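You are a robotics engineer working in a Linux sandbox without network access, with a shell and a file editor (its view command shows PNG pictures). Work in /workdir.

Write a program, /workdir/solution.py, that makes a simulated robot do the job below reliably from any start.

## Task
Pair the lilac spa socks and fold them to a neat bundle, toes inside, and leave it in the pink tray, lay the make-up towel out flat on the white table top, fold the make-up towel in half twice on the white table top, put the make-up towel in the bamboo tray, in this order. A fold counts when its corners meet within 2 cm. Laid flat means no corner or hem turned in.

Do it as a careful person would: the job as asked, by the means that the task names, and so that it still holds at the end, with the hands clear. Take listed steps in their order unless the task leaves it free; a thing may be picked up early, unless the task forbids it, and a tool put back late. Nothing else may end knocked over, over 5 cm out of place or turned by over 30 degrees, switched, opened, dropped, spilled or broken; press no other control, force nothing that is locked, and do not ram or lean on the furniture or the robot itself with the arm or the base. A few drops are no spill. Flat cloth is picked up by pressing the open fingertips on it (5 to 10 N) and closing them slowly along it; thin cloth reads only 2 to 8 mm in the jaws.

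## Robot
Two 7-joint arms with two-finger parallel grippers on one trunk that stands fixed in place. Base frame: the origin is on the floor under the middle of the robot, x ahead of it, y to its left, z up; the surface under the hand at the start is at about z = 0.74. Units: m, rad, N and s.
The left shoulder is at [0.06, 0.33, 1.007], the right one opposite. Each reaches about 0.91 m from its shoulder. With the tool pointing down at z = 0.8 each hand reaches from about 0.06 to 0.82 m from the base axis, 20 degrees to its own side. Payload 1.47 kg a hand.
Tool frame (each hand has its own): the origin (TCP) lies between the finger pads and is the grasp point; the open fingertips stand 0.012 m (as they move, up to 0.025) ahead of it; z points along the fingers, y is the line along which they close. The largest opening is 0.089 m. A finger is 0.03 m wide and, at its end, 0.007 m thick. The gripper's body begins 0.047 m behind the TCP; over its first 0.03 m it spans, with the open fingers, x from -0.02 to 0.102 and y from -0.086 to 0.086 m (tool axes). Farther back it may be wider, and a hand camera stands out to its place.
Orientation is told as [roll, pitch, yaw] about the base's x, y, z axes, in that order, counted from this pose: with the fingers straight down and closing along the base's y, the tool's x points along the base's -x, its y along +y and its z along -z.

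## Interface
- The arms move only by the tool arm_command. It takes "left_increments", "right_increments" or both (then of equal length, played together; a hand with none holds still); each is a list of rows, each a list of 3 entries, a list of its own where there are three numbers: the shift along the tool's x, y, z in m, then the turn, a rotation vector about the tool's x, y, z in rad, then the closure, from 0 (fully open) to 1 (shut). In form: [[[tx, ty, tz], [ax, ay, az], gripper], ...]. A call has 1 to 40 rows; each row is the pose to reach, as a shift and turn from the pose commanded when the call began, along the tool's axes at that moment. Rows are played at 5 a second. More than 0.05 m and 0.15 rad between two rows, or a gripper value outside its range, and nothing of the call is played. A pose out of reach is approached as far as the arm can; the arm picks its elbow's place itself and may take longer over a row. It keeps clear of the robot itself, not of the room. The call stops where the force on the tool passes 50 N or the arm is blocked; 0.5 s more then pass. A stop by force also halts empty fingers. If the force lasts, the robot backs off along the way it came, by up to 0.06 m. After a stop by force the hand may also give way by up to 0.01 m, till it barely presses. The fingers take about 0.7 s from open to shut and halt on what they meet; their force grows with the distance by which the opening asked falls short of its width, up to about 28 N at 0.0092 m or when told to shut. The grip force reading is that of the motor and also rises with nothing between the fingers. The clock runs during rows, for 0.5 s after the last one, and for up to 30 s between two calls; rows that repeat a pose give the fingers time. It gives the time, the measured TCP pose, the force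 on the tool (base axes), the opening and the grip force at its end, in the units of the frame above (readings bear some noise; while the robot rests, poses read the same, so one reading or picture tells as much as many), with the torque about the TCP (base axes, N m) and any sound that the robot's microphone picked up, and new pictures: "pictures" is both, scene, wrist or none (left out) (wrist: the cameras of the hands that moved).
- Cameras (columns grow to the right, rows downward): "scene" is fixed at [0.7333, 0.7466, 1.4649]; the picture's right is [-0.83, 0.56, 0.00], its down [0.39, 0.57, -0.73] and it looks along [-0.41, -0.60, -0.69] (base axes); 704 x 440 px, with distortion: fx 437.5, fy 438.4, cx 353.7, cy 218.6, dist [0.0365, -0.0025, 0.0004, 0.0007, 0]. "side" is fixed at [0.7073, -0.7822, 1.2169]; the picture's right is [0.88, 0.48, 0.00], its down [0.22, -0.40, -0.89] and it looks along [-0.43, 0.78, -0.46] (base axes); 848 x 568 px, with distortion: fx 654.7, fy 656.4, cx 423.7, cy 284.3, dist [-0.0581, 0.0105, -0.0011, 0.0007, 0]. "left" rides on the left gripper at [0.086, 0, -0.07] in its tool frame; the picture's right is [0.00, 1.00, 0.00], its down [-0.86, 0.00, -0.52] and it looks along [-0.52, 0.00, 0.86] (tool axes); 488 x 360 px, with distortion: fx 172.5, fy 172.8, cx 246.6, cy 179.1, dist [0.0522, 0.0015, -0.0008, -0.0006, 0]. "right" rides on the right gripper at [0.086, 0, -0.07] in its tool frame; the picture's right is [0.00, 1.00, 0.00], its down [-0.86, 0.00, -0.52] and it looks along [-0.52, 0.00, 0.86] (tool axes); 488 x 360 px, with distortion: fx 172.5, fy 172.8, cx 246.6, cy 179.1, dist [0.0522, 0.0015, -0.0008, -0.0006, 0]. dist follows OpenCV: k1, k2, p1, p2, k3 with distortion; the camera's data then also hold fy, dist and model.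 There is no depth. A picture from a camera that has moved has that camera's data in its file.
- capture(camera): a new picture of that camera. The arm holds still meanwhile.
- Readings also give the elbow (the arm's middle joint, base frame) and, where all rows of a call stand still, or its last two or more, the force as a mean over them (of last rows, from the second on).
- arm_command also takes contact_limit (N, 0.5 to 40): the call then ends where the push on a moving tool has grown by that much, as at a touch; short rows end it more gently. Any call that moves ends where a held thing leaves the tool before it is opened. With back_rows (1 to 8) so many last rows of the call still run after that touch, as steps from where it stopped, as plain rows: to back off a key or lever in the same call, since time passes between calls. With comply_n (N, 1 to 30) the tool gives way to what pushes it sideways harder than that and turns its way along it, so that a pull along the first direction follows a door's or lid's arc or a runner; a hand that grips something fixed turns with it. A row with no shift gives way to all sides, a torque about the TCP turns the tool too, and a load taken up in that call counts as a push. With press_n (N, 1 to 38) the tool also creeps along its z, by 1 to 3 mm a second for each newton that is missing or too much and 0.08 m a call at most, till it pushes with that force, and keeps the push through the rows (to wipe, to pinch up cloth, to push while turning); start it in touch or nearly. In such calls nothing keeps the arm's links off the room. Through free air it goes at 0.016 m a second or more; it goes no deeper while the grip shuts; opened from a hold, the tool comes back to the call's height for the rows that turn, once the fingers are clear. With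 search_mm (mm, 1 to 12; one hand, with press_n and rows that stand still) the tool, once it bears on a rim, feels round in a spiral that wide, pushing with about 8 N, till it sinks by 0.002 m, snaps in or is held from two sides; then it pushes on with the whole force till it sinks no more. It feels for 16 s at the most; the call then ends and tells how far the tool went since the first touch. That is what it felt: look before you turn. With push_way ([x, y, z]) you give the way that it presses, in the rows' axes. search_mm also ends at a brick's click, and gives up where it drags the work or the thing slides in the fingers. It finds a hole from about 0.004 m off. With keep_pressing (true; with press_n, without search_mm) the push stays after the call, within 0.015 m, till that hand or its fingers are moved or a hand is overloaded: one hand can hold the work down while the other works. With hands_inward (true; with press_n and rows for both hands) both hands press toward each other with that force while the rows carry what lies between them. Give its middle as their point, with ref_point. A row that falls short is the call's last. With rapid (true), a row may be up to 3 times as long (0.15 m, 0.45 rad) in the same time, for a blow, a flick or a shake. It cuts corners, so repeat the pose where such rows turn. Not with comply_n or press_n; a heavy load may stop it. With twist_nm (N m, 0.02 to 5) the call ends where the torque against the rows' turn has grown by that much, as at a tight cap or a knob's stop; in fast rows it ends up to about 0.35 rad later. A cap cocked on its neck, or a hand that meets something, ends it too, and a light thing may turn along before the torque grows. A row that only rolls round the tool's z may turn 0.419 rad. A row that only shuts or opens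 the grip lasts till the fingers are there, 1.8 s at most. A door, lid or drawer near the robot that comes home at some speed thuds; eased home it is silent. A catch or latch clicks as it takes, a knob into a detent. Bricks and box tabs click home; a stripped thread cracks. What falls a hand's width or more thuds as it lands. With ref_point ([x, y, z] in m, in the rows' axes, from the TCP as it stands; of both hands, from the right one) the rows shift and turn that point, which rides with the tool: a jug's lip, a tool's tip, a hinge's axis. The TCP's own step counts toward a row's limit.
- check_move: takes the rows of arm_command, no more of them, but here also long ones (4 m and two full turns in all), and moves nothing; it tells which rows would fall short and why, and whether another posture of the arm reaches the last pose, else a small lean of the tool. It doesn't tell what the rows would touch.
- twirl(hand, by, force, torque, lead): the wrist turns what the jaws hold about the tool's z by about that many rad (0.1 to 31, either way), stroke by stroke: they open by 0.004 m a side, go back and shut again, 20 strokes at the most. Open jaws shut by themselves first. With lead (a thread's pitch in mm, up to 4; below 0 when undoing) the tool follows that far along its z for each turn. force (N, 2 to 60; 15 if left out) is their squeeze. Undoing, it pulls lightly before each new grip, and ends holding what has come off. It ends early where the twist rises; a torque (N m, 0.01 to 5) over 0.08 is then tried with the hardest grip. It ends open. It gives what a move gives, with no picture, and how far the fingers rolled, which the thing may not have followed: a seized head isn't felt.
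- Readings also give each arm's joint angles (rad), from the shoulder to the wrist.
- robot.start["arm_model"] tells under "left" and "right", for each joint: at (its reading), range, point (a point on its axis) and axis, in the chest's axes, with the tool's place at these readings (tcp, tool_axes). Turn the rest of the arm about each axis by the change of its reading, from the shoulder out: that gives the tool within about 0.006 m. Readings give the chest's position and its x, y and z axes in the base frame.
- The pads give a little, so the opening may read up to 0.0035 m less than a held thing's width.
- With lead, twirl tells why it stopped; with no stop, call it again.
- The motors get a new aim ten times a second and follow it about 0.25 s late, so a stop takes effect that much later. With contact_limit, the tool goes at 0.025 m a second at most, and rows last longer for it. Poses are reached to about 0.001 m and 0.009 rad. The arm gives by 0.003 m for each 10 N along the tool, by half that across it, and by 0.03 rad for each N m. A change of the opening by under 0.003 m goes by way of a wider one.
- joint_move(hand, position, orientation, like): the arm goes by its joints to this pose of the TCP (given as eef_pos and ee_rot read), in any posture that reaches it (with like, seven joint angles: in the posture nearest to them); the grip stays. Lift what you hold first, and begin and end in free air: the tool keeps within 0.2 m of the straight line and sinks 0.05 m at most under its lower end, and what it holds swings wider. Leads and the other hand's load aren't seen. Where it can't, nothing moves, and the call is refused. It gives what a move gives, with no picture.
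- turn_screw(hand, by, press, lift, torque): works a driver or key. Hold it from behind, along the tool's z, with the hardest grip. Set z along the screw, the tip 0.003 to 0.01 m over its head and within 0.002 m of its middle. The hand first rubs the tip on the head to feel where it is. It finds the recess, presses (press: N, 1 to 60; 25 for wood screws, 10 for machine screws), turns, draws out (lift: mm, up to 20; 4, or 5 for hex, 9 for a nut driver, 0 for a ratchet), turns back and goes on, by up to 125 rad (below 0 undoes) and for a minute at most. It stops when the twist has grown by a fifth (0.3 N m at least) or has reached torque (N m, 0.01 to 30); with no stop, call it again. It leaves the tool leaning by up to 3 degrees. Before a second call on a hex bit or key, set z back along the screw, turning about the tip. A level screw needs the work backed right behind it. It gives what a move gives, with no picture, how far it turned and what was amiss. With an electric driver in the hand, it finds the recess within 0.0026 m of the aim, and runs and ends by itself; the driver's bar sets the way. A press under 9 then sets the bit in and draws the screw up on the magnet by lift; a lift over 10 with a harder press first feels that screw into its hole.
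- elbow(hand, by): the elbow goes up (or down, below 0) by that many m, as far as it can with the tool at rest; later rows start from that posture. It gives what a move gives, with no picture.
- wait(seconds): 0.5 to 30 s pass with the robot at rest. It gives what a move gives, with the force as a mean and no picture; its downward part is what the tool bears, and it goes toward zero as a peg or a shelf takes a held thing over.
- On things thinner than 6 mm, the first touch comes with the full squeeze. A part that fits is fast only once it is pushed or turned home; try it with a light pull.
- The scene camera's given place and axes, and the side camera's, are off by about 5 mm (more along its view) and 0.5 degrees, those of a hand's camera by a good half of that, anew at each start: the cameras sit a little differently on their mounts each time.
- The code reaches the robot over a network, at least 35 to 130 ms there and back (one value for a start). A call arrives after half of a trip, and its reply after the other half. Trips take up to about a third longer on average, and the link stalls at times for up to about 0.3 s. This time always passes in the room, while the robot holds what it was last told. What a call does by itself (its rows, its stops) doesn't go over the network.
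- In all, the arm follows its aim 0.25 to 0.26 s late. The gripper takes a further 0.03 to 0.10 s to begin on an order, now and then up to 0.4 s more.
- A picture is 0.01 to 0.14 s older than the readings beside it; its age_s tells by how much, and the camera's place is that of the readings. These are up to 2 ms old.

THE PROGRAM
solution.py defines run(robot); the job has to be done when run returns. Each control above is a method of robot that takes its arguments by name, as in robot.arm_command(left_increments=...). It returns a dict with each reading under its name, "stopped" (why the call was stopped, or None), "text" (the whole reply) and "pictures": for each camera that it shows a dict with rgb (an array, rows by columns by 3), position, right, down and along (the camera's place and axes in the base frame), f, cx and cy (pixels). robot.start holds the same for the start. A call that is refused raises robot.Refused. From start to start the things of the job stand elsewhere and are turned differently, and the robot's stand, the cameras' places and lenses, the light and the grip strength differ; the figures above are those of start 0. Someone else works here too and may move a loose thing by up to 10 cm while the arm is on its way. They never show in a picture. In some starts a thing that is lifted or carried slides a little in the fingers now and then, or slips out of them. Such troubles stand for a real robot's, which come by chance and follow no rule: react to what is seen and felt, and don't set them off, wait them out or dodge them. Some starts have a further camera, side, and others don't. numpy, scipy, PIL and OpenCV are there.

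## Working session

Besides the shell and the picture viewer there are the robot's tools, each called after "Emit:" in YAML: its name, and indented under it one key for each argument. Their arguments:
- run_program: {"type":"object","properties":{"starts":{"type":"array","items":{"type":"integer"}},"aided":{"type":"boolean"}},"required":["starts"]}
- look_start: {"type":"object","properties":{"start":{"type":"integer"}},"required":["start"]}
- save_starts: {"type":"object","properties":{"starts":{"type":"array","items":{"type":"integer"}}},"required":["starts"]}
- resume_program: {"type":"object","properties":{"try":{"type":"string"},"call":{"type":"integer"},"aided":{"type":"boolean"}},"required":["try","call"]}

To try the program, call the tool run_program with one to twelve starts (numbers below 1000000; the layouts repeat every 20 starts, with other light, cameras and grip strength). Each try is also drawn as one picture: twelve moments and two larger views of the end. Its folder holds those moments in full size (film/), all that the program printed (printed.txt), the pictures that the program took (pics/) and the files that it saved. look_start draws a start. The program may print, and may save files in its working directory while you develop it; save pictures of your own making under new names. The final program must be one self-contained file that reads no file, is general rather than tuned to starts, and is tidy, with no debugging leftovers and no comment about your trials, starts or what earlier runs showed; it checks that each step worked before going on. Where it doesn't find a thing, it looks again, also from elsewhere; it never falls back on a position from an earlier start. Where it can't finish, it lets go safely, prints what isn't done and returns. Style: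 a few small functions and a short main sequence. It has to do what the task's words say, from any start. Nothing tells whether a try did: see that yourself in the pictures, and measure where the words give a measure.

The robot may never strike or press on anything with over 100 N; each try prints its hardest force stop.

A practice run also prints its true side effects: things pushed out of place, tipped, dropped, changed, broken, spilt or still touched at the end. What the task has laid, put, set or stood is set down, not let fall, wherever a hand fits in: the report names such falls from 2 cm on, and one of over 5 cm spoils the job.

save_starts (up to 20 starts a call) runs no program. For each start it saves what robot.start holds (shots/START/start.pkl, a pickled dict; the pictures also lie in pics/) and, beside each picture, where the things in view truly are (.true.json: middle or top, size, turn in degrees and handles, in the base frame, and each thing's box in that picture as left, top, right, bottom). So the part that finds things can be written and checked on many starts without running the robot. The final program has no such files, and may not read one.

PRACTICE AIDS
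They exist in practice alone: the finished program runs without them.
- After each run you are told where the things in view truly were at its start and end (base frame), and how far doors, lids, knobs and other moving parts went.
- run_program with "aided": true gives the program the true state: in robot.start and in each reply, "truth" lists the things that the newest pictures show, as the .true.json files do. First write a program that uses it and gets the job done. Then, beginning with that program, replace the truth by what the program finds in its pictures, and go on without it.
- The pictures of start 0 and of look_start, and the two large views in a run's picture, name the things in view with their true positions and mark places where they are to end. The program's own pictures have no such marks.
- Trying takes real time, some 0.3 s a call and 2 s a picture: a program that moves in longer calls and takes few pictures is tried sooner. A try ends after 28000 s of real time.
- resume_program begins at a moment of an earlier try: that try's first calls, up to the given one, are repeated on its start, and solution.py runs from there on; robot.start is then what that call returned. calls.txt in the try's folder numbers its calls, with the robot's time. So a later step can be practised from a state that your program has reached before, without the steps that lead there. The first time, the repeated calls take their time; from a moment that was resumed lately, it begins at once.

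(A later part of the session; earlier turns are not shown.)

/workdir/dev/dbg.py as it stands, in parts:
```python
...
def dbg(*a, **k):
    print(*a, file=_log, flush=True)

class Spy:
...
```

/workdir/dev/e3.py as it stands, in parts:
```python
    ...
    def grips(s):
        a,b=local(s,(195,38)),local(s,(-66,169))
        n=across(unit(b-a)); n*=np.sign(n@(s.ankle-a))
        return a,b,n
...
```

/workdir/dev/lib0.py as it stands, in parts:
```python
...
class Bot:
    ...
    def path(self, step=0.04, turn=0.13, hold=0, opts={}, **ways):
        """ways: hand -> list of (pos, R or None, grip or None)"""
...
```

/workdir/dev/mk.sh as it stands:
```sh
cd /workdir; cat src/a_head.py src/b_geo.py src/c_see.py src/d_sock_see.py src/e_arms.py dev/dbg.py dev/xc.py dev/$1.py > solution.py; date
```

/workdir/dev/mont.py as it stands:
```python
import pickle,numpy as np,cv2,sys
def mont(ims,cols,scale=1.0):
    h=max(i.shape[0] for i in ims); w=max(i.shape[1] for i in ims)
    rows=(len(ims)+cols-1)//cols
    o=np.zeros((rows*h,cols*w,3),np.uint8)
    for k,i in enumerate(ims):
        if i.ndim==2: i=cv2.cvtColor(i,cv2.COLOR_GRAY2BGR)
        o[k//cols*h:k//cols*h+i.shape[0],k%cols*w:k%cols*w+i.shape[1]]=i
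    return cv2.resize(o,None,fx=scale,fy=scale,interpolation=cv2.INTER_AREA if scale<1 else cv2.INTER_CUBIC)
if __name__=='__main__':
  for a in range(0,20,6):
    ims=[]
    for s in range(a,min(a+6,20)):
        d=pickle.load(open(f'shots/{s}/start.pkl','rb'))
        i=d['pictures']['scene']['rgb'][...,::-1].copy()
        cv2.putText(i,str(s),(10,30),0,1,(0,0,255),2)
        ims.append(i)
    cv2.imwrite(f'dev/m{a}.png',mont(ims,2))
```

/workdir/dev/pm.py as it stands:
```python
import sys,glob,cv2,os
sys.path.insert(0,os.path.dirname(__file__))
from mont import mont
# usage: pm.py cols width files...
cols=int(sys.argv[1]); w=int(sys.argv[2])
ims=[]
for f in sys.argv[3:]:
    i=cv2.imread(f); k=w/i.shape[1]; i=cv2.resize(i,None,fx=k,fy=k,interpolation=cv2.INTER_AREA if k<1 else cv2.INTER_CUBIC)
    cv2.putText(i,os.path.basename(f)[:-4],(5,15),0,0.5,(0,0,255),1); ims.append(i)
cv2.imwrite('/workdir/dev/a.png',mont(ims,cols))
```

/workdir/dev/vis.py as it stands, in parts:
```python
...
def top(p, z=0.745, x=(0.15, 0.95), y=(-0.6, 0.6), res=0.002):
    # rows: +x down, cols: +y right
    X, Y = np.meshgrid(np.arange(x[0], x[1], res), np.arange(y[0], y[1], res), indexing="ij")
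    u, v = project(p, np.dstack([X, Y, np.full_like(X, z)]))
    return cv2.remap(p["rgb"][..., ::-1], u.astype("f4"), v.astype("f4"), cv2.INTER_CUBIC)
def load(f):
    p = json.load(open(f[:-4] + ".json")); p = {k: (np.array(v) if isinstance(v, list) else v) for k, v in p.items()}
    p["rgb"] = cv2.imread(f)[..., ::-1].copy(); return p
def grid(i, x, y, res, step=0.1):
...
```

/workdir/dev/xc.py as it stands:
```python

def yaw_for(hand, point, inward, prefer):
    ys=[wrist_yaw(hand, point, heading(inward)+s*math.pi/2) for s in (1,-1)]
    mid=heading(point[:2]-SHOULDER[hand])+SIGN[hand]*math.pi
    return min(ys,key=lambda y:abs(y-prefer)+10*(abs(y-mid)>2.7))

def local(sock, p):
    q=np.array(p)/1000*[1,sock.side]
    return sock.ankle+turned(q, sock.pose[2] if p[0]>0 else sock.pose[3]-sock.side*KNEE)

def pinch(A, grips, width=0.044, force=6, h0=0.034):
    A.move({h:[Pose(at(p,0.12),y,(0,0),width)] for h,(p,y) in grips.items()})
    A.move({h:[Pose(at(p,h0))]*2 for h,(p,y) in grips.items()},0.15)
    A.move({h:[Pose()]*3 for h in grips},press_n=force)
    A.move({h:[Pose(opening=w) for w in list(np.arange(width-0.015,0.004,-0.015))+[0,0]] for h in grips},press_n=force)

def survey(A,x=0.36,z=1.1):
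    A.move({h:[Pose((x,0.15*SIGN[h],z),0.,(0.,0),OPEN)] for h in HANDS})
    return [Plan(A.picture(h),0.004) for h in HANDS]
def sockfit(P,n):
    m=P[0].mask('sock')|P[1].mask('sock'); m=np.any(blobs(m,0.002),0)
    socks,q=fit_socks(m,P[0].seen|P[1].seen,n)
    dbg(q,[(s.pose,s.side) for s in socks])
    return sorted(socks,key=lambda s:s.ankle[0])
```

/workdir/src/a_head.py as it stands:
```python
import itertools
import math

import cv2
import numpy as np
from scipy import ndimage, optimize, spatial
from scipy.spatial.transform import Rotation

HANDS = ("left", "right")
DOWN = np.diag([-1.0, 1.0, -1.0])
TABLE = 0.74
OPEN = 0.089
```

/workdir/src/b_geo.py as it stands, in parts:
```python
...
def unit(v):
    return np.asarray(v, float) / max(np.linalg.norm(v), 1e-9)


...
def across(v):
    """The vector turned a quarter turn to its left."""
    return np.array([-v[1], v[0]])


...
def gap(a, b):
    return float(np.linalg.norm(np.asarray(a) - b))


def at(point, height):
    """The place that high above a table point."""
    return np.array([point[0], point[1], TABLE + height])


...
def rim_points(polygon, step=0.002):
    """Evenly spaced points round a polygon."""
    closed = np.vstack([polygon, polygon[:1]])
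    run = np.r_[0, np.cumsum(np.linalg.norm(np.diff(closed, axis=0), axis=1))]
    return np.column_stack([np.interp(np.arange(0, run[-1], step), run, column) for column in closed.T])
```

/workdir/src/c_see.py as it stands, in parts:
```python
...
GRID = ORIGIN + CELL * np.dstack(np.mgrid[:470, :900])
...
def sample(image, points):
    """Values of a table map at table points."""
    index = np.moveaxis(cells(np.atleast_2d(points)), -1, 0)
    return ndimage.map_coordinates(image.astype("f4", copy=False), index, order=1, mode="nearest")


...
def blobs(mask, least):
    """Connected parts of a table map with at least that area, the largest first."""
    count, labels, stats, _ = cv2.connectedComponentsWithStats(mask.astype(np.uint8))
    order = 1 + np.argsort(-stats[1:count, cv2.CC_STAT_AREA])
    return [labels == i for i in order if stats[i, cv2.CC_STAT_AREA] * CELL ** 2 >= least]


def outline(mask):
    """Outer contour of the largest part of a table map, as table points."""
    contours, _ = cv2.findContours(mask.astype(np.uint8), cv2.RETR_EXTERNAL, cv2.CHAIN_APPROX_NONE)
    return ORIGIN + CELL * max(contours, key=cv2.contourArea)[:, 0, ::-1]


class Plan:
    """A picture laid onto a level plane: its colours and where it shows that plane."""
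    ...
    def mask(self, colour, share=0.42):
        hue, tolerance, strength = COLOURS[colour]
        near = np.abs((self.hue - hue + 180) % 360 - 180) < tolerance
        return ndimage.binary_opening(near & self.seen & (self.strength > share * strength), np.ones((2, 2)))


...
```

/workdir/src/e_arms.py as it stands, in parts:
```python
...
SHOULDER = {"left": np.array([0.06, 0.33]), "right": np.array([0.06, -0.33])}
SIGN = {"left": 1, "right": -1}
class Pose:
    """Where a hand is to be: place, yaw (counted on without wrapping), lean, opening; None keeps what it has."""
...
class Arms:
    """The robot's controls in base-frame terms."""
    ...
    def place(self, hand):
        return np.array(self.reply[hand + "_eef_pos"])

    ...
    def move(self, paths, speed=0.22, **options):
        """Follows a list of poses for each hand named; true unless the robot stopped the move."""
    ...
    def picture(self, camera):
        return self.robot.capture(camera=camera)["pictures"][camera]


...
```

```bash
cd /workdir; grep -v capture runs/004_start5/log.txt | cut -c1-260; cd runs; python3 ../dev/pm.py 4 350 $(ls 004_start0/pics/*side.png | tail -n +2) $(ls 004_start5/pics/*side.png | tail -n +2)
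```

```text
  #1 [1.4|2] arm 4  L p=[0.361, 0.15, 1.1002] r=[-0.004, -0.002, 0.0] F=[1.1, -0.5, 0.3] w=0.0887 g=0.0 R p=[0.3601, -0.1502, 1.1006] r=[-0.002, -0.002, -0.002] F=[0.6, 0.0, 0.3] w=0.089 g=0.1
0.9524621733149932 [(array([ 0.42107575, -0.03936327,  4.51141386,  2.31378804]), -1), (array([ 0.63216808, -0.04087971,  4.4531386 ,  2.25002581]), -1)]
  #4 [6.7|5] arm 14  L p=[0.4949, 0.0747, 0.8603] r=[0.002, -0.002, 1.762] F=[-0.1, -1.4, 0.1] w=0.0436 g=0.1 R p=[0.5508, -0.2181, 0.8597] r=[-0.007, 0.001, -1.384] F=[0.8, 0.7, 0.0] w=0.0442 g=0.1
  #5 [8.2|3] arm 4  L p=[0.4976, 0.073, 0.7732] r=[0.0, -0.002, 1.759] F=[-0.2, -0.4, -0.1] w=0.0436 g=0.1 R p=[0.5512, -0.2194, 0.7723] r=[-0.002, 0.0, -1.384] F=[0.7, 0.4, -0.3] w=0.0442 g=0.0
  #6 [9.4|4] arm 3 {'press_n': 6} L p=[0.4977, 0.0733, 0.7665] r=[0.0, -0.002, 1.759] F=[0.7, -0.3, 1.3] w=0.0436 g=0.2 R p=[0.5524, -0.2193, 0.766] r=[0.0, 0.0, -1.384] F=[-0.9, -1.2, 3.3] w=0.0442 g=0.1
  #7 [16.8|38] arm 4 {'press_n': 6} L p=[0.4994, 0.0726, 0.7668] r=[-0.003, 0.004, 1.752] F=[1.9, 0.2, 6.8] w=0.0037 g=7.2 R p=[0.5534, -0.219, 0.767] r=[0.007, 0.002, -1.386] F=[0.2, 0.4, 6.0] w=0.0035 g=6.0
  #8 [19.1|11] arm 8  L p=[0.5687, 0.0874, 0.9468] r=[0.003, 0.0, 1.754] F=[1.2, 0.4, 0.0] w=0.0037 g=6.7 R p=[0.624, -0.2051, 0.9463] r=[0.0, 0.004, -1.384] F=[0.3, 0.3, -0.4] w=0.0035 g=5.2
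  #9 [20.9|9] arm 6  L p=[0.4473, 0.1075, 0.9109] r=[-0.401, -0.007, 1.821] F=[0.8, 0.5, -0.5] w=0.0037 g=6.9 R p=[0.5187, -0.1793, 0.9103] r=[0.398, -0.005, -1.325] F=[-0.2, 0.2, -0.9] w=0.0035 g=5.7
  #11 [25.1|21] arm 13  L p=[0.2635, 0.0648, 0.7747] r=[-0.401, -0.007, 1.821] F=[0.2, -0.2, -0.5] w=0.0037 g=5.9 R p=[0.3371, -0.2238, 0.7759] r=[0.398, -0.005, -1.327] F=[-1.2, -0.4, -0.6] w=0.0035 g=5.9
  #13 [26.7|7] arm 4  L p=[0.2499, 0.0606, 0.8059] r=[-0.401, -0.007, 1.821] F=[-0.4, 0.8, 0.3] w=0.0194 g=0.0 R p=[0.3272, -0.2283, 0.7971] r=[0.398, -0.005, -1.327] F=[1.3, -0.6, -0.3] w=0.0194 g=0.1 right hand out of reach, approached as far as the arm can:
  #14 [30.9|4] arm 17  L p=[0.4524, 0.1493, 1.0493] r=[-0.004, 0.0, -0.004] F=[0.3, -0.4, 0.2] w=0.0888 g=0.0 R p=[0.4493, -0.1491, 1.0497] r=[0.006, 0.0, -0.002] F=[0.2, -0.6, 0.6] w=0.0884 g=0.0
0.8083512779702275 [(array([ 0.41784985, -0.05599254,  4.49217356,  2.18773281]), -1)]
  #18 [33.9|2] arm 5  R p=[0.3697, -0.2688, 1.0488] r=[-0.003, 0.0, -0.002] F=[-0.1, -0.7, -0.4] w=0.0884 g=0.1 right hand out of reach, approached as far as the arm can: row 5 (row 5: joint 1, 7 at its end (1 is at the shoulder); short by 0.037 m and 0.017 ra
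  #19 [39.2|5] arm 21  L p=[0.3403, 0.118, 0.9063] r=[-0.002, 0.0, 2.817] F=[-0.8, 0.3, 0.0] w=0.0678 g=0.1
  #20 [41.3|3] arm 7  L p=[0.3009, 0.1057, 0.8601] r=[0.005, 0.0, -2.522] F=[0.5, 0.1, 0.1] w=0.0605 g=0.0
  #21 [42.7|2] arm 4  L p=[0.3009, 0.1074, 0.7807] r=[0.004, -0.002, -2.525] F=[0.4, -0.5, -0.3] w=0.0605 g=0.1
  #22 [43.9|3] arm 3 {'press_n': 7} L p=[0.3014, 0.1075, 0.7717] r=[0.005, -0.002, -2.525] F=[-0.3, 0.3, 0.0] w=0.0605 g=0.1
  #23 [51.7|51] arm 5 {'press_n': 7} L p=[0.3038, 0.105, 0.7684] r=[0.014, -0.003, -2.525] F=[0.7, -1.5, 6.3] w=0.0047 g=5.3
  #26 [54.7|15] arm 10  L p=[0.3671, 0.0141, 0.8674] r=[-0.003, -0.002, -2.705] F=[0.4, -0.4, 0.0] w=0.004 g=4.8
  #29 [58.8|22] arm 9  L p=[0.4, -0.1044, 0.789] r=[-0.473, 0.002, -2.885] F=[0.1, 0.1, -0.3] w=0.004 g=4.6 left hand out of reach, approached as far as the arm can: row 9 (row 9: the arm would meet the other arm; short by 0.008 m and 0.017 rad)
  #31 [61.3|10] arm 5  L p=[0.4045, -0.1188, 0.815] r=[-0.468, 0.002, -2.883] F=[0.3, 0.6, 0.1] w=0.03 g=0.0 left hand out of reach, approached as far as the arm can: row 4 (row 4: the arm would meet the other arm; short by 0.016 m and 0.0 rad)
  #32 [66.5|6] arm 20  L p=[0.4352, 0.0669, 0.9772] r=[0.101, -0.103, 1.049] F=[0.4, 0.1, 0.2] w=0.0706 g=0.0 R p=[0.4253, -0.1875, 1.05] r=[0.004, -0.002, -0.003] F=[0.0, 0.7, 1.0] w=0.0884 g=0.0
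  #33 [68.9|3] arm 9  L p=[0.4503, 0.1497, 1.0491] r=[0.004, 0.002, -0.002] F=[0.6, -0.1, -1.0] w=0.0887 g=0.0 R p=[0.4501, -0.15, 1.0506] r=[-0.005, 0.002, -0.003] F=[-0.5, 0.0, -0.8] w=0.0884 g=0.1
  #37 [71.4|1] arm 5  L p=[0.3493, 0.3, 1.0505] r=[0.002, -0.005, 0.0] F=[-0.7, 0.7, -0.5] w=0.0887 g=0.1
  #38 [76.3|4] arm 21  R p=[0.3878, -0.2273, 0.8899] r=[-0.002, -0.005, -2.824] F=[1.4, 1.4, -0.2] w=0.0646 g=0.1
  #39 [78.2|2] arm 4  R p=[0.376, -0.2421, 0.8599] r=[-0.002, 0.002, 2.92] F=[-0.1, -0.2, -0.1] w=0.06 g=0.0
  #40 [79.6|2] arm 4  R p=[0.3769, -0.2414, 0.7801] r=[-0.002, 0.002, 2.92] F=[0.5, 0.1, -0.1] w=0.06 g=0.7
  #41 [80.9|4] arm 3 {'press_n': 7} R p=[0.3771, -0.2418, 0.7738] r=[0.0, 0.002, 2.92] F=[0.1, -1.1, 1.0] w=0.06 g=0.5
  #42 [84.0|16] arm 5 {'press_n': 7} R p=[0.3773, -0.2405, 0.7687] r=[-0.009, 0.004, 2.922] F=[-0.2, 1.3, 5.6] w=0.0025 g=27.6
  #45 [86.9|24] arm 10  R p=[0.4023, -0.12, 0.8802] r=[-0.005, 0.007, -3.121] F=[-0.1, 1.2, 0.3] w=0.0025 g=28.1
  #48 [89.8|26] arm 9  R p=[0.3691, 0.0209, 0.7922] r=[0.501, -0.009, -2.887] F=[-0.1, -0.1, 0.4] w=0.0025 g=28.2
  #50 [91.7|9] arm 4  R p=[0.3581, 0.0465, 0.8427] r=[0.501, -0.004, -2.887] F=[-0.4, -0.7, 0.3] w=0.0304 g=0.0
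  #51 [96.6|4] arm 21  L p=[0.4308, 0.1783, 1.0498] r=[0.003, 0.002, 0.0] F=[0.6, 0.3, -0.1] w=0.0887 g=0.1 R p=[0.4324, -0.1114, 1.0092] r=[-0.068, -0.072, -0.547] F=[-0.5, 0.2, 0.1] w=0.0773 g=0.1
  #52 [98.2|2] arm 5  L p=[0.4498, 0.1496, 1.0505] r=[0.003, 0.0, 0.0] F=[-0.2, -0.3, -0.6] w=0.0887 g=0.1 R p=[0.4481, -0.1501, 1.0513] r=[0.0, 0.004, -0.003] F=[-0.1, 0.2, -0.5] w=0.0888 g=0.0
```

View /workdir/dev/a.png

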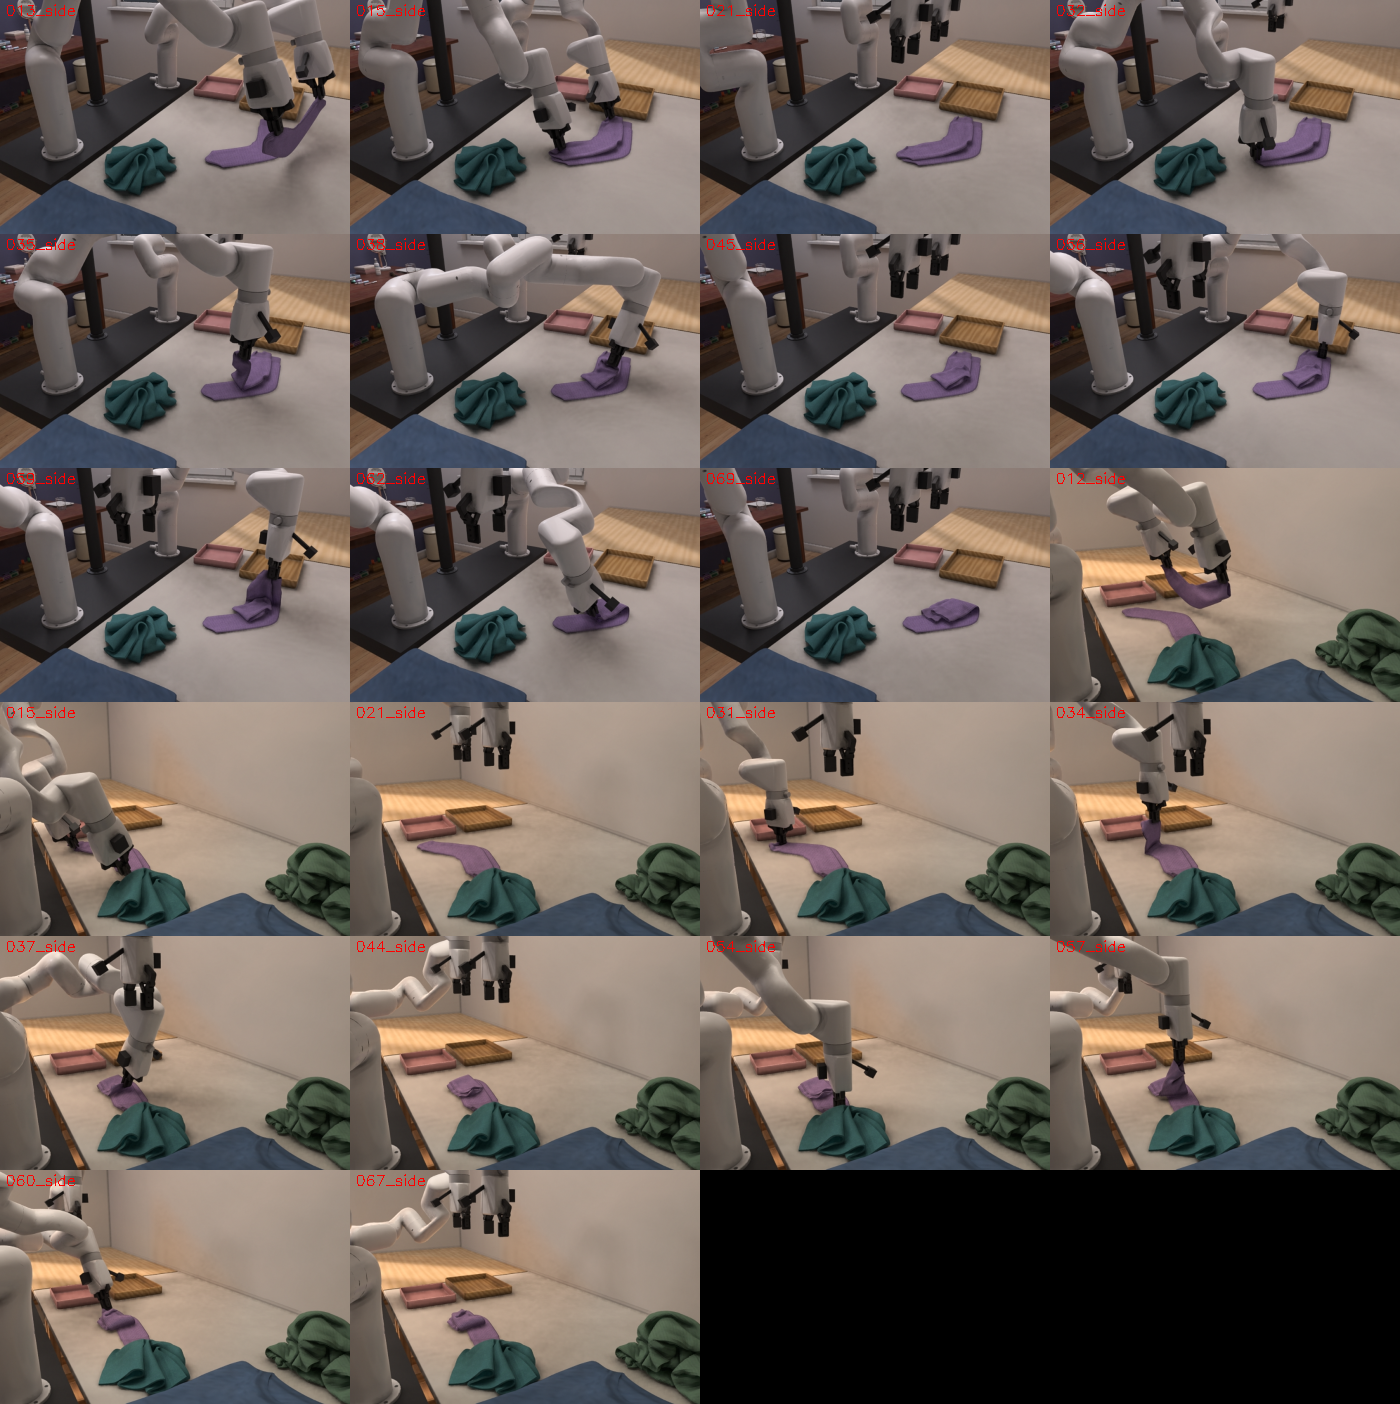

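```bash
cd /workdir; cat > dev/tops.py <<'E'
import sys,os; sys.path.insert(0,'/workdir/dev')
from vis import *; from mont import mont
# tops.py cols x0,x1,y0,y1,res files
cols=int(sys.argv[1]); x0,x1,y0,y1,res=map(float,sys.argv[2].split(','))
ims=[]
for f in sys.argv[3:]:
    i=top(load(f),0.747,(x0,x1),(y0,y1),res); i=(255*(i/255.)**0.8).astype('u1'); grid(i,(x0,x1),(y0,y1),res); cv2.putText(i,os.path.basename(f)[:-4],(45,15),0,0.5,(255,0,0),1); ims.append(i)
cv2.imwrite('/workdir/dev/a.png',mont(ims,cols))
E
cd runs; ls 004_start0/pics/*t.png | xargs -n1 basename | tr '\n' ' '; python3 ../dev/tops.py 3 0.22,0.72,-0.27,0.23,0.0011 004_start0/pics/{002_left,020_right,068_right}.png 004_start5/pics/{003_right,020_right,043_right}.png
```

```text
000_left.png 000_right.png 002_left.png 003_right.png 019_left.png 020_right.png 031_right.png 034_right.png 043_left.png 044_right.png 055_left.png 058_left.png 067_left.png 068_right.png 
```

View /workdir/dev/a.png

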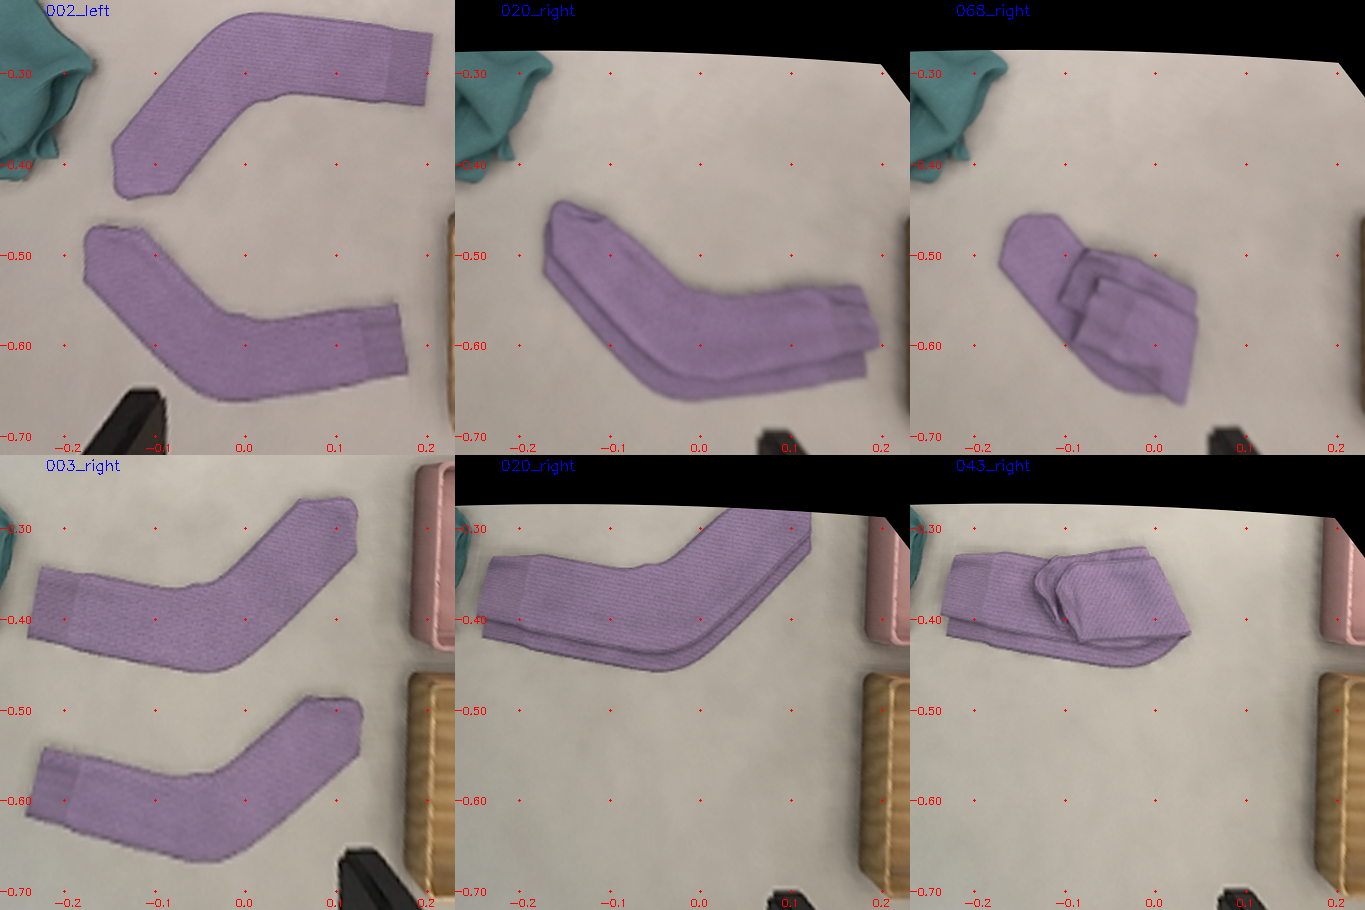

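```bash
cd /workdir; cat >> dev/xc.py <<'E'

def truth(robot,name,key='centre'):
    return [t for t in robot.start['truth'] if t['name']==name and key in t]

def tmask(P):
    m=np.ones(GRID.shape[:2],bool); anym=np.zeros_like(m)
    for p in P:
        k=p.mask('towel'); m&=k|~p.seen; anym|=k
    return ndimage.binary_fill_holes(blobs(m&anym,0.003)[0])

def tips(mask,arm=0.03):
    c=outline(mask); c=rim_points(ndimage.gaussian_filter1d(c,1.0,axis=0,mode='wrap'),0.002); k=int(arm/0.002)
    a,b=np.roll(c,k,0)-c,np.roll(c,-k,0)-c
    ang=np.arccos(np.clip((a*b).sum(1)/np.linalg.norm(a,axis=1)/np.linalg.norm(b,axis=1),-1,1))
    out=[]
    for i in np.nonzero((ang==ndimage.minimum_filter1d(ang,k+1,mode='wrap'))&(ang<2.3))[0]:
        n=unit(unit(a[i])+unit(b[i]))
        if sample(mask,c[i]+0.01*n)[0]>0.5: out.append((c[i],n,ang[i]))
    return out

def pinch2(A, grips, width=0.044, force=6, h0=0.036):
    A.move({h:[Pose(at(p,0.12),y,(0,0),width)] for h,(p,y) in grips.items()})
    A.move({h:[Pose(at(p,h0))]*2 for h,(p,y) in grips.items()},0.15)
    for i in range(5):
        A.move({h:[Pose()]*4 for h in grips},press_n=force)
        if all(A.reply[h+'_force'][2]>0.6*force for h in grips): break
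    A.move({h:[Pose(opening=w) for w in list(np.arange(width-0.015,0.004,-0.015))+[0,0]] for h in grips},press_n=force)

def clear_socks(A,robot):
    tray=np.array(truth(robot,'pink tray')[0]['centre'][:2])
    for s in sockfit(survey(A),2):
        y=yaw_for('left',s.ankle,across(s.leg),1.5)
        A.move({'left':[Pose(at(s.ankle,0.12),y,(0,0),0.05),Pose(at(s.ankle,0.027))],'right':[Pose((0.4,-0.3,1.05),-0.3)]*2})
        A.move({'left':[Pose(at(s.ankle,0.0275),opening=0.025),Pose(at(s.ankle,0.028),opening=0),Pose(),Pose()]})
        A.move({'left':[Pose(at(s.ankle,0.27)),Pose(at(tray+[0,0.04],0.27)),Pose(at(tray,0.07)),Pose(opening=0.05),Pose(at(tray,0.2))]})
E
cat > dev/e4.py <<'E'

def run(robot):
    import os; dbg(os.getcwd())
    A=Arms(Spy(robot))
    A.yaw={'left':0.,'right':0.}
    clear_socks(A,robot)
    y0=truth(robot,'white table top','top')[0]['top'][1]
    A.move({'left':[Pose((0.33,y0+0.1,1.1),0.,(0.,0),OPEN)],'right':[Pose((0.33,y0-0.2,1.05),0.,(-0.2,0),OPEN)]})
    P=[Plan(A.picture(h),0.004) for h in HANDS]
    m=tmask(P); T=tips(m); dbg(T)
    T=[t for t in T if gap(t[0],SHOULDER['right'])>0.17]
    p,n,ang=min(T,key=lambda t:t[2])
    g=p+0.022*n
    y=yaw_for('right',g,across(n),-1.0)
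    A.move({'left':[Pose((0.4,0.3,1.05),0.3)]})
    pinch2(A,{'right':(g,y)},0.044)
    A.picture('right')
    s=np.array([0.30,y0-0.22]); e=np.array([0.62,y0+0.05])
    s=np.array([0.45,y0+0.12]); e=np.array([0.42,y0-0.30])
    A.move({'right':[Pose(at(g+[0.05,0.03],0.25)),Pose(at((0.38,y0-0.05),0.55),-1.2,(0.4,0.5)),Pose(at((0.42,y0+0.17),0.58),-1.2,(0.5,0.7))],'left':[Pose((0.3,0.45,1.05),0.8)]*3})
    A.picture('side')
    A.move({'right':[Pose(at((0.43,y0+0.12),0.5),None,(0.3,0.7)),Pose(at((0.45,y0-0.33),0.14),None,(0,0.4))]},0.18)
    A.picture('side')
    A.move({'left':[Pose((0.36,y0+0.12,1.08),0.2,(0,0))]})
    P=Plan(A.picture('left'),0.004)
    m=tmask([P]); T=tips(m); dbg(T)
    p,n,ang=max(T,key=lambda t:gap(t[0],A.place('right')[:2]))
    y=yaw_for('left',p,n,math.pi)
    pinch2(A,{'left':(p+0.008*n,y)})
    A.picture('left')
    A.move({'left':[Pose(at((0.58,y0+0.22),0.33),None,(0.3,0))],'right':[Pose(at((0.58,y0-0.28),0.33),None,(0.3,0))]},0.15)
    A.picture('side');A.picture('scene')
    A.move({'left':[Pose(at((0.58,y0+0.30),0.33))]},0.05,contact_limit=3)
    dbg('span',gap(A.place('left'),A.place('right')))
    A.picture('side');A.picture('scene')
    yl=A.place('left')[1]-0.015
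    A.move({'left':[Pose(at((0.38,yl),0.05)),Pose(at((0.32,yl),0.04),None,(0,0))],'right':[Pose(at((0.38,y0-0.28),0.05)),Pose(at((0.32,y0-0.28),0.04),None,(0,0))]},0.15)
    A.move({h:[Pose(opening=0.04),Pose(A.place(h)+[0,0,0.1])] for h in HANDS})
    A.move({h:[Pose((0.4,y0+0.15*SIGN[h],1.1),0.,(0.,0),OPEN)] for h in HANDS})
    for h in HANDS+('side',): A.picture(h)
E
sh dev/mk.sh e4
```

```text
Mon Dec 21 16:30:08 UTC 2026
```

Emit:
run_program:
  starts: [0,3,7,8,10,14]
  aided: true

```text
start 0: the program ran to its end; ended at 95 s after 41 calls; force stops 0; side effects: none; picture: runs/005_start0/film.png
truly, at the start (base frame, m): pink tray top [0.316, 0.382, 0.746], turned -83.0 degrees; lilac spa sock middle [0.583, -0.013, 0.743]; lilac spa sock middle [0.325, 0.016, 0.743]; make-up towel middle [0.328, -0.29, 0.761]; white table top top [0.584, -0.1, 0.74], turned -90.0 degrees; bamboo tray top [0.569, 0.375, 0.746], turned -90.0 degrees; bamboo tray middle [0.569, 0.375, 0.757], turned -90.0 degrees; pink tray middle [0.316, 0.382, 0.757], turned -83.0 degrees
truly, at the end (base frame, m): pink tray top [0.316, 0.382, 0.746], turned -83.0 degrees; lilac spa sock middle [0.289, 0.393, 0.774]; lilac spa sock middle [0.321, 0.389, 0.759]; make-up towel middle [0.343, -0.223, 0.752]; white table top top [0.584, -0.1, 0.74], turned -90.0 degrees; bamboo tray top [0.569, 0.375, 0.746], turned -90.0 degrees

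start 3: the program ran to its end; ended at 97 s after 43 calls; force stops 0; side effects: none; picture: runs/005_start3/film.png
truly, at the start (base frame, m): pink tray top [0.361, 0.381, 0.746], turned -85.0 degrees; lilac spa sock middle [0.424, 0.012, 0.743]; lilac spa sock middle [0.634, 0.017, 0.743]; make-up towel middle [0.44, -0.282, 0.762]; white table top top [0.634, -0.1, 0.74], turned -90.0 degrees; bamboo tray top [0.619, 0.375, 0.746], turned -90.0 degrees; pink tray middle [0.361, 0.381, 0.757], turned -85.0 degrees; bamboo tray middle [0.619, 0.375, 0.757], turned -90.0 degrees
truly, at the end (base frame, m): pink tray top [0.361, 0.381, 0.746], turned -85.0 degrees; lilac spa sock middle [0.356, 0.397, 0.762]; lilac spa sock middle [0.697, 0.01, 0.756]; make-up towel middle [0.424, 0.196, 0.761]; white table top top [0.634, -0.1, 0.74], turned -90.0 degrees; bamboo tray top [0.619, 0.375, 0.746], turned -90.0 degrees

start 7: the program ran to its end; ended at 91 s after 44 calls; force stops 0; side effects: none; picture: runs/005_start7/film.png
truly, at the start (base frame, m): pink tray top [0.372, 0.402, 0.746], turned -102.0 degrees; lilac spa sock middle [0.286, 0.047, 0.743]; lilac spa sock middle [0.564, 0.059, 0.743]; make-up towel middle [0.37, -0.296, 0.762]; white table top top [0.584, -0.1, 0.74], turned -90.0 degrees; bamboo tray top [0.77, 0.42, 0.746], turned 123.0 degrees; pink tray middle [0.372, 0.402, 0.757], turned -102.0 degrees
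truly, at the end (base frame, m): pink tray top [0.372, 0.402, 0.746], turned -102.0 degrees; lilac spa sock middle [0.379, 0.421, 0.756]; lilac spa sock middle [0.38, 0.408, 0.776]; make-up towel middle [0.503, 0.135, 0.753]; white table top top [0.584, -0.1, 0.74], turned -90.0 degrees; bamboo tray top [0.77, 0.42, 0.746], turned 123.0 degrees

start 8: the program ran to its end; ended at 100 s after 45 calls; force stops 0; side effects: none; picture: runs/005_start8/film.png
truly, at the start (base frame, m): pink tray top [0.37, 0.374, 0.746], turned -96.0 degrees; lilac spa sock middle [0.324, 0.071, 0.743]; lilac spa sock middle [0.584, 0.1, 0.743]; make-up towel middle [0.362, -0.248, 0.761]; white table top top [0.584, -0.05, 0.74], turned -90.0 degrees; bamboo tray top [0.755, 0.486, 0.746], turned -91.0 degrees; pink tray middle [0.37, 0.374, 0.757], turned -96.0 degrees; folded blue t-shirt middle [0.388, -0.534, 0.769], turned -89.0 degrees; folded grey t-shirt middle [0.405, -0.529, 0.749], turned -91.0 degrees; green t-shirt middle [0.712, -0.49, 0.785]
truly, at the end (base frame, m): lilac spa sock middle [0.371, 0.378, 0.757]; lilac spa sock middle [0.36, 0.388, 0.779]; make-up towel middle [0.497, 0.185, 0.756]; white table top top [0.584, -0.05, 0.74], turned -90.0 degrees; bamboo tray top [0.755, 0.486, 0.746], turned -91.0 degrees; pink tray middle [0.37, 0.374, 0.757], turned -96.0 degrees

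start 10: the program ran to its end; ended at 87 s after 43 calls; force stops 0; side effects: none; picture: runs/005_start10/film.png
truly, at the start (base frame, m): pink tray top [0.35, 0.438, 0.746], turned -88.0 degrees; lilac spa sock middle [0.341, 0.145, 0.743]; lilac spa sock middle [0.585, 0.097, 0.743]; make-up towel middle [0.422, -0.197, 0.762]; white table top top [0.634, 0.0, 0.74], turned -90.0 degrees; bamboo tray top [0.619, 0.475, 0.746], turned -90.0 degrees; pink tray middle [0.35, 0.438, 0.757], turned -88.0 degrees; bamboo tray middle [0.619, 0.475, 0.757], turned -90.0 degrees
truly, at the end (base frame, m): pink tray top [0.35, 0.438, 0.746], turned -88.0 degrees; lilac spa sock middle [0.353, 0.449, 0.756]; lilac spa sock middle [0.369, 0.456, 0.777]; make-up towel middle [0.325, 0.014, 0.753]; white table top top [0.634, 0.0, 0.74], turned -90.0 degrees; bamboo tray top [0.619, 0.475, 0.746], turned -90.0 degrees

start 14: the program ran to its end; ended at 103 s after 44 calls; force stops 0; side effects: none; picture: runs/005_start14/film.png
truly, at the start (base frame, m): pink tray top [0.34, 0.474, 0.746], turned -106.0 degrees; lilac spa sock middle [0.283, 0.133, 0.743]; lilac spa sock middle [0.559, 0.155, 0.743]; make-up towel middle [0.373, -0.199, 0.762]; white table top top [0.584, 0.0, 0.74], turned -90.0 degrees; bamboo tray top [0.704, 0.654, 0.746], turned -81.0 degrees; pink tray middle [0.34, 0.474, 0.757], turned -106.0 degrees
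truly, at the end (base frame, m): pink tray top [0.34, 0.474, 0.746], turned -106.0 degrees; lilac spa sock middle [0.341, 0.473, 0.757]; lilac spa sock middle [0.353, 0.486, 0.778]; make-up towel middle [0.43, -0.27, 0.764]; white table top top [0.584, 0.0, 0.74], turned -90.0 degrees; bamboo tray top [0.704, 0.654, 0.746], turned -81.0 degrees
```

```bash
cd /workdir; grep -v capture runs/005_start0/log.txt | cut -c1-250 | tail -n +11; grep span runs/005*/log.txt; cd runs; python3 ../dev/pm.py 5 290 $(for d in 005_start{0,3,7,8,10,14}; do ls $d/pics/*side.png | tail -n +2; done)
```

```text
[(array([ 0.3652681 , -0.40799043]), array([-0.36051616,  0.93275297]), np.float64(1.9122693116765153)), (array([ 0.41797092, -0.25621825]), array([-0.98144792, -0.1917289 ]), np.float64(2.016894386402031)), (array([ 0.3902992 , -0.21115034]), array(
  #13 [38.4|3] arm 8  L p=[0.3978, 0.3032, 1.0485] r=[0.0, 0.003, 0.3] F=[0.9, 0.5, -0.1] w=0.089 g=0.0
  #14 [41.6|4] arm 13  R p=[0.2889, -0.1912, 0.8606] r=[-0.005, 0.0, -1.466] F=[-0.8, -0.4, 0.6] w=0.0443 g=0.1
  #15 [43.0|3] arm 4  R p=[0.291, -0.1883, 0.7767] r=[-0.003, 0.003, -1.466] F=[0.1, 0.3, 1.0] w=0.0443 g=0.2
  #16 [44.5|5] arm 4 {'press_n': 6} R p=[0.2911, -0.1876, 0.7723] r=[0.0, 0.003, -1.468] F=[1.0, -0.9, 3.8] w=0.0443 g=0.4
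  #17 [51.7|41] arm 4 {'press_n': 6} R p=[0.2925, -0.1874, 0.7716] r=[0.004, 0.003, -1.47] F=[0.7, -0.8, 7.4] w=0.006 g=8.7
  #19 [56.2|32] arm 19  L p=[0.2986, 0.4458, 1.0517] r=[0.004, 0.003, 0.804] F=[-1.0, 0.7, 0.1] w=0.089 g=0.1 R p=[0.4238, 0.0713, 1.3161] r=[0.764, 0.43, -1.025] F=[0.4, -0.4, 0.5] w=0.0043 g=28.1
  #21 [61.0|25] arm 20  R p=[0.4475, -0.4299, 0.8811] r=[0.154, 0.372, -1.173] F=[-0.1, 0.7, 1.0] w=0.0043 g=27.6
  #23 [63.8|12] arm 10  L p=[0.3631, 0.0206, 1.0795] r=[0.004, -0.001, 0.197] F=[-0.3, -0.7, 0.3] w=0.089 g=0.1
[(array([ 0.52940538, -0.50095583]), array([-0.5216352 ,  0.85316863]), np.float64(1.3155995860284815)), (array([ 0.53048382, -0.05109422]), array([-0.53259364, -0.84637108]), np.float64(1.80001588176734)), (array([ 0.3708418 , -0.10005855]), array([
  #25 [68.5|23] arm 18  L p=[0.525, -0.0584, 0.8624] r=[0.005, 0.0, 2.58] F=[-0.7, -0.1, -0.3] w=0.0439 g=0.0
  #26 [69.9|13] arm 4  L p=[0.5258, -0.0564, 0.7735] r=[0.005, -0.002, 2.58] F=[0.7, -0.3, 0.2] w=0.0439 g=0.1
  #27 [71.3|8] arm 4 {'press_n': 6} L p=[0.5262, -0.0573, 0.7667] r=[0.01, 0.002, 2.579] F=[-0.9, 0.8, 5.2] w=0.0443 g=1.3
  #28 [78.1|35] arm 4 {'press_n': 6} L p=[0.5263, -0.0592, 0.7686] r=[0.009, 0.005, 2.583] F=[-1.6, -1.4, 4.6] w=0.0059 g=3.3
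  #30 [81.2|12] arm 12  L p=[0.5782, 0.1149, 1.0665] r=[-0.157, 0.26, 2.557] F=[1.8, -11.3, 0.2] w=0.0072 g=7.1 R p=[0.5807, -0.3726, 1.0703] r=[0.286, -0.096, -1.201] F=[-1.1, 11.1, -0.7] w=0.0046 g=28.0
  #33 [83.1|7] arm 9 {'contact_limit': 3} L p=[0.5776, 0.1214, 1.0678] r=[-0.155, 0.26, 2.557] F=[-0.1, -8.6, 0.8] w=0.007 g=5.7 stopped in row 3 (left hand): the force on the tool changed by as much as was asked; the commanded pose now lies on the r
span 0.48431505241939365
  #36 [87.0|12] arm 15  L p=[0.3251, 0.109, 0.7823] r=[-0.002, 0.005, 2.587] F=[0.5, -12.7, 0.3] w=0.0071 g=7.5 R p=[0.3212, -0.3826, 0.7829] r=[0.014, -0.003, -1.177] F=[2.3, 12.1, 6.6] w=0.0046 g=27.4
  #37 [89.8|8] arm 4  L p=[0.3227, 0.1144, 0.8795] r=[-0.007, -0.009, 2.588] F=[0.1, 0.1, 0.6] w=0.0395 g=0.2 R p=[0.3203, -0.3842, 0.8789] r=[0.004, -0.007, -1.182] F=[-0.3, 0.4, -0.4] w=0.0395 g=0.1
  #38 [94.4|5] arm 20  L p=[0.4001, 0.0475, 1.099] r=[0.005, -0.004, -0.007] F=[-0.5, -0.7, -0.9] w=0.0864 g=0.1 R p=[0.4029, -0.2507, 1.1013] r=[-0.002, 0.004, -0.005] F=[-0.3, -0.4, -1.1] w=0.0868 g=0.1
runs/005_start0/log.txt:span 0.48431505241939365
runs/005_start10/log.txt:span 0.5517026282337252
runs/005_start14/log.txt:span 0.6290840404906168
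runs/005_start3/log.txt:span 0.5790046027450905
runs/005_start7/log.txt:span 0.5649096476428774
runs/005_start8/log.txt:span 0.5807024969810273
```

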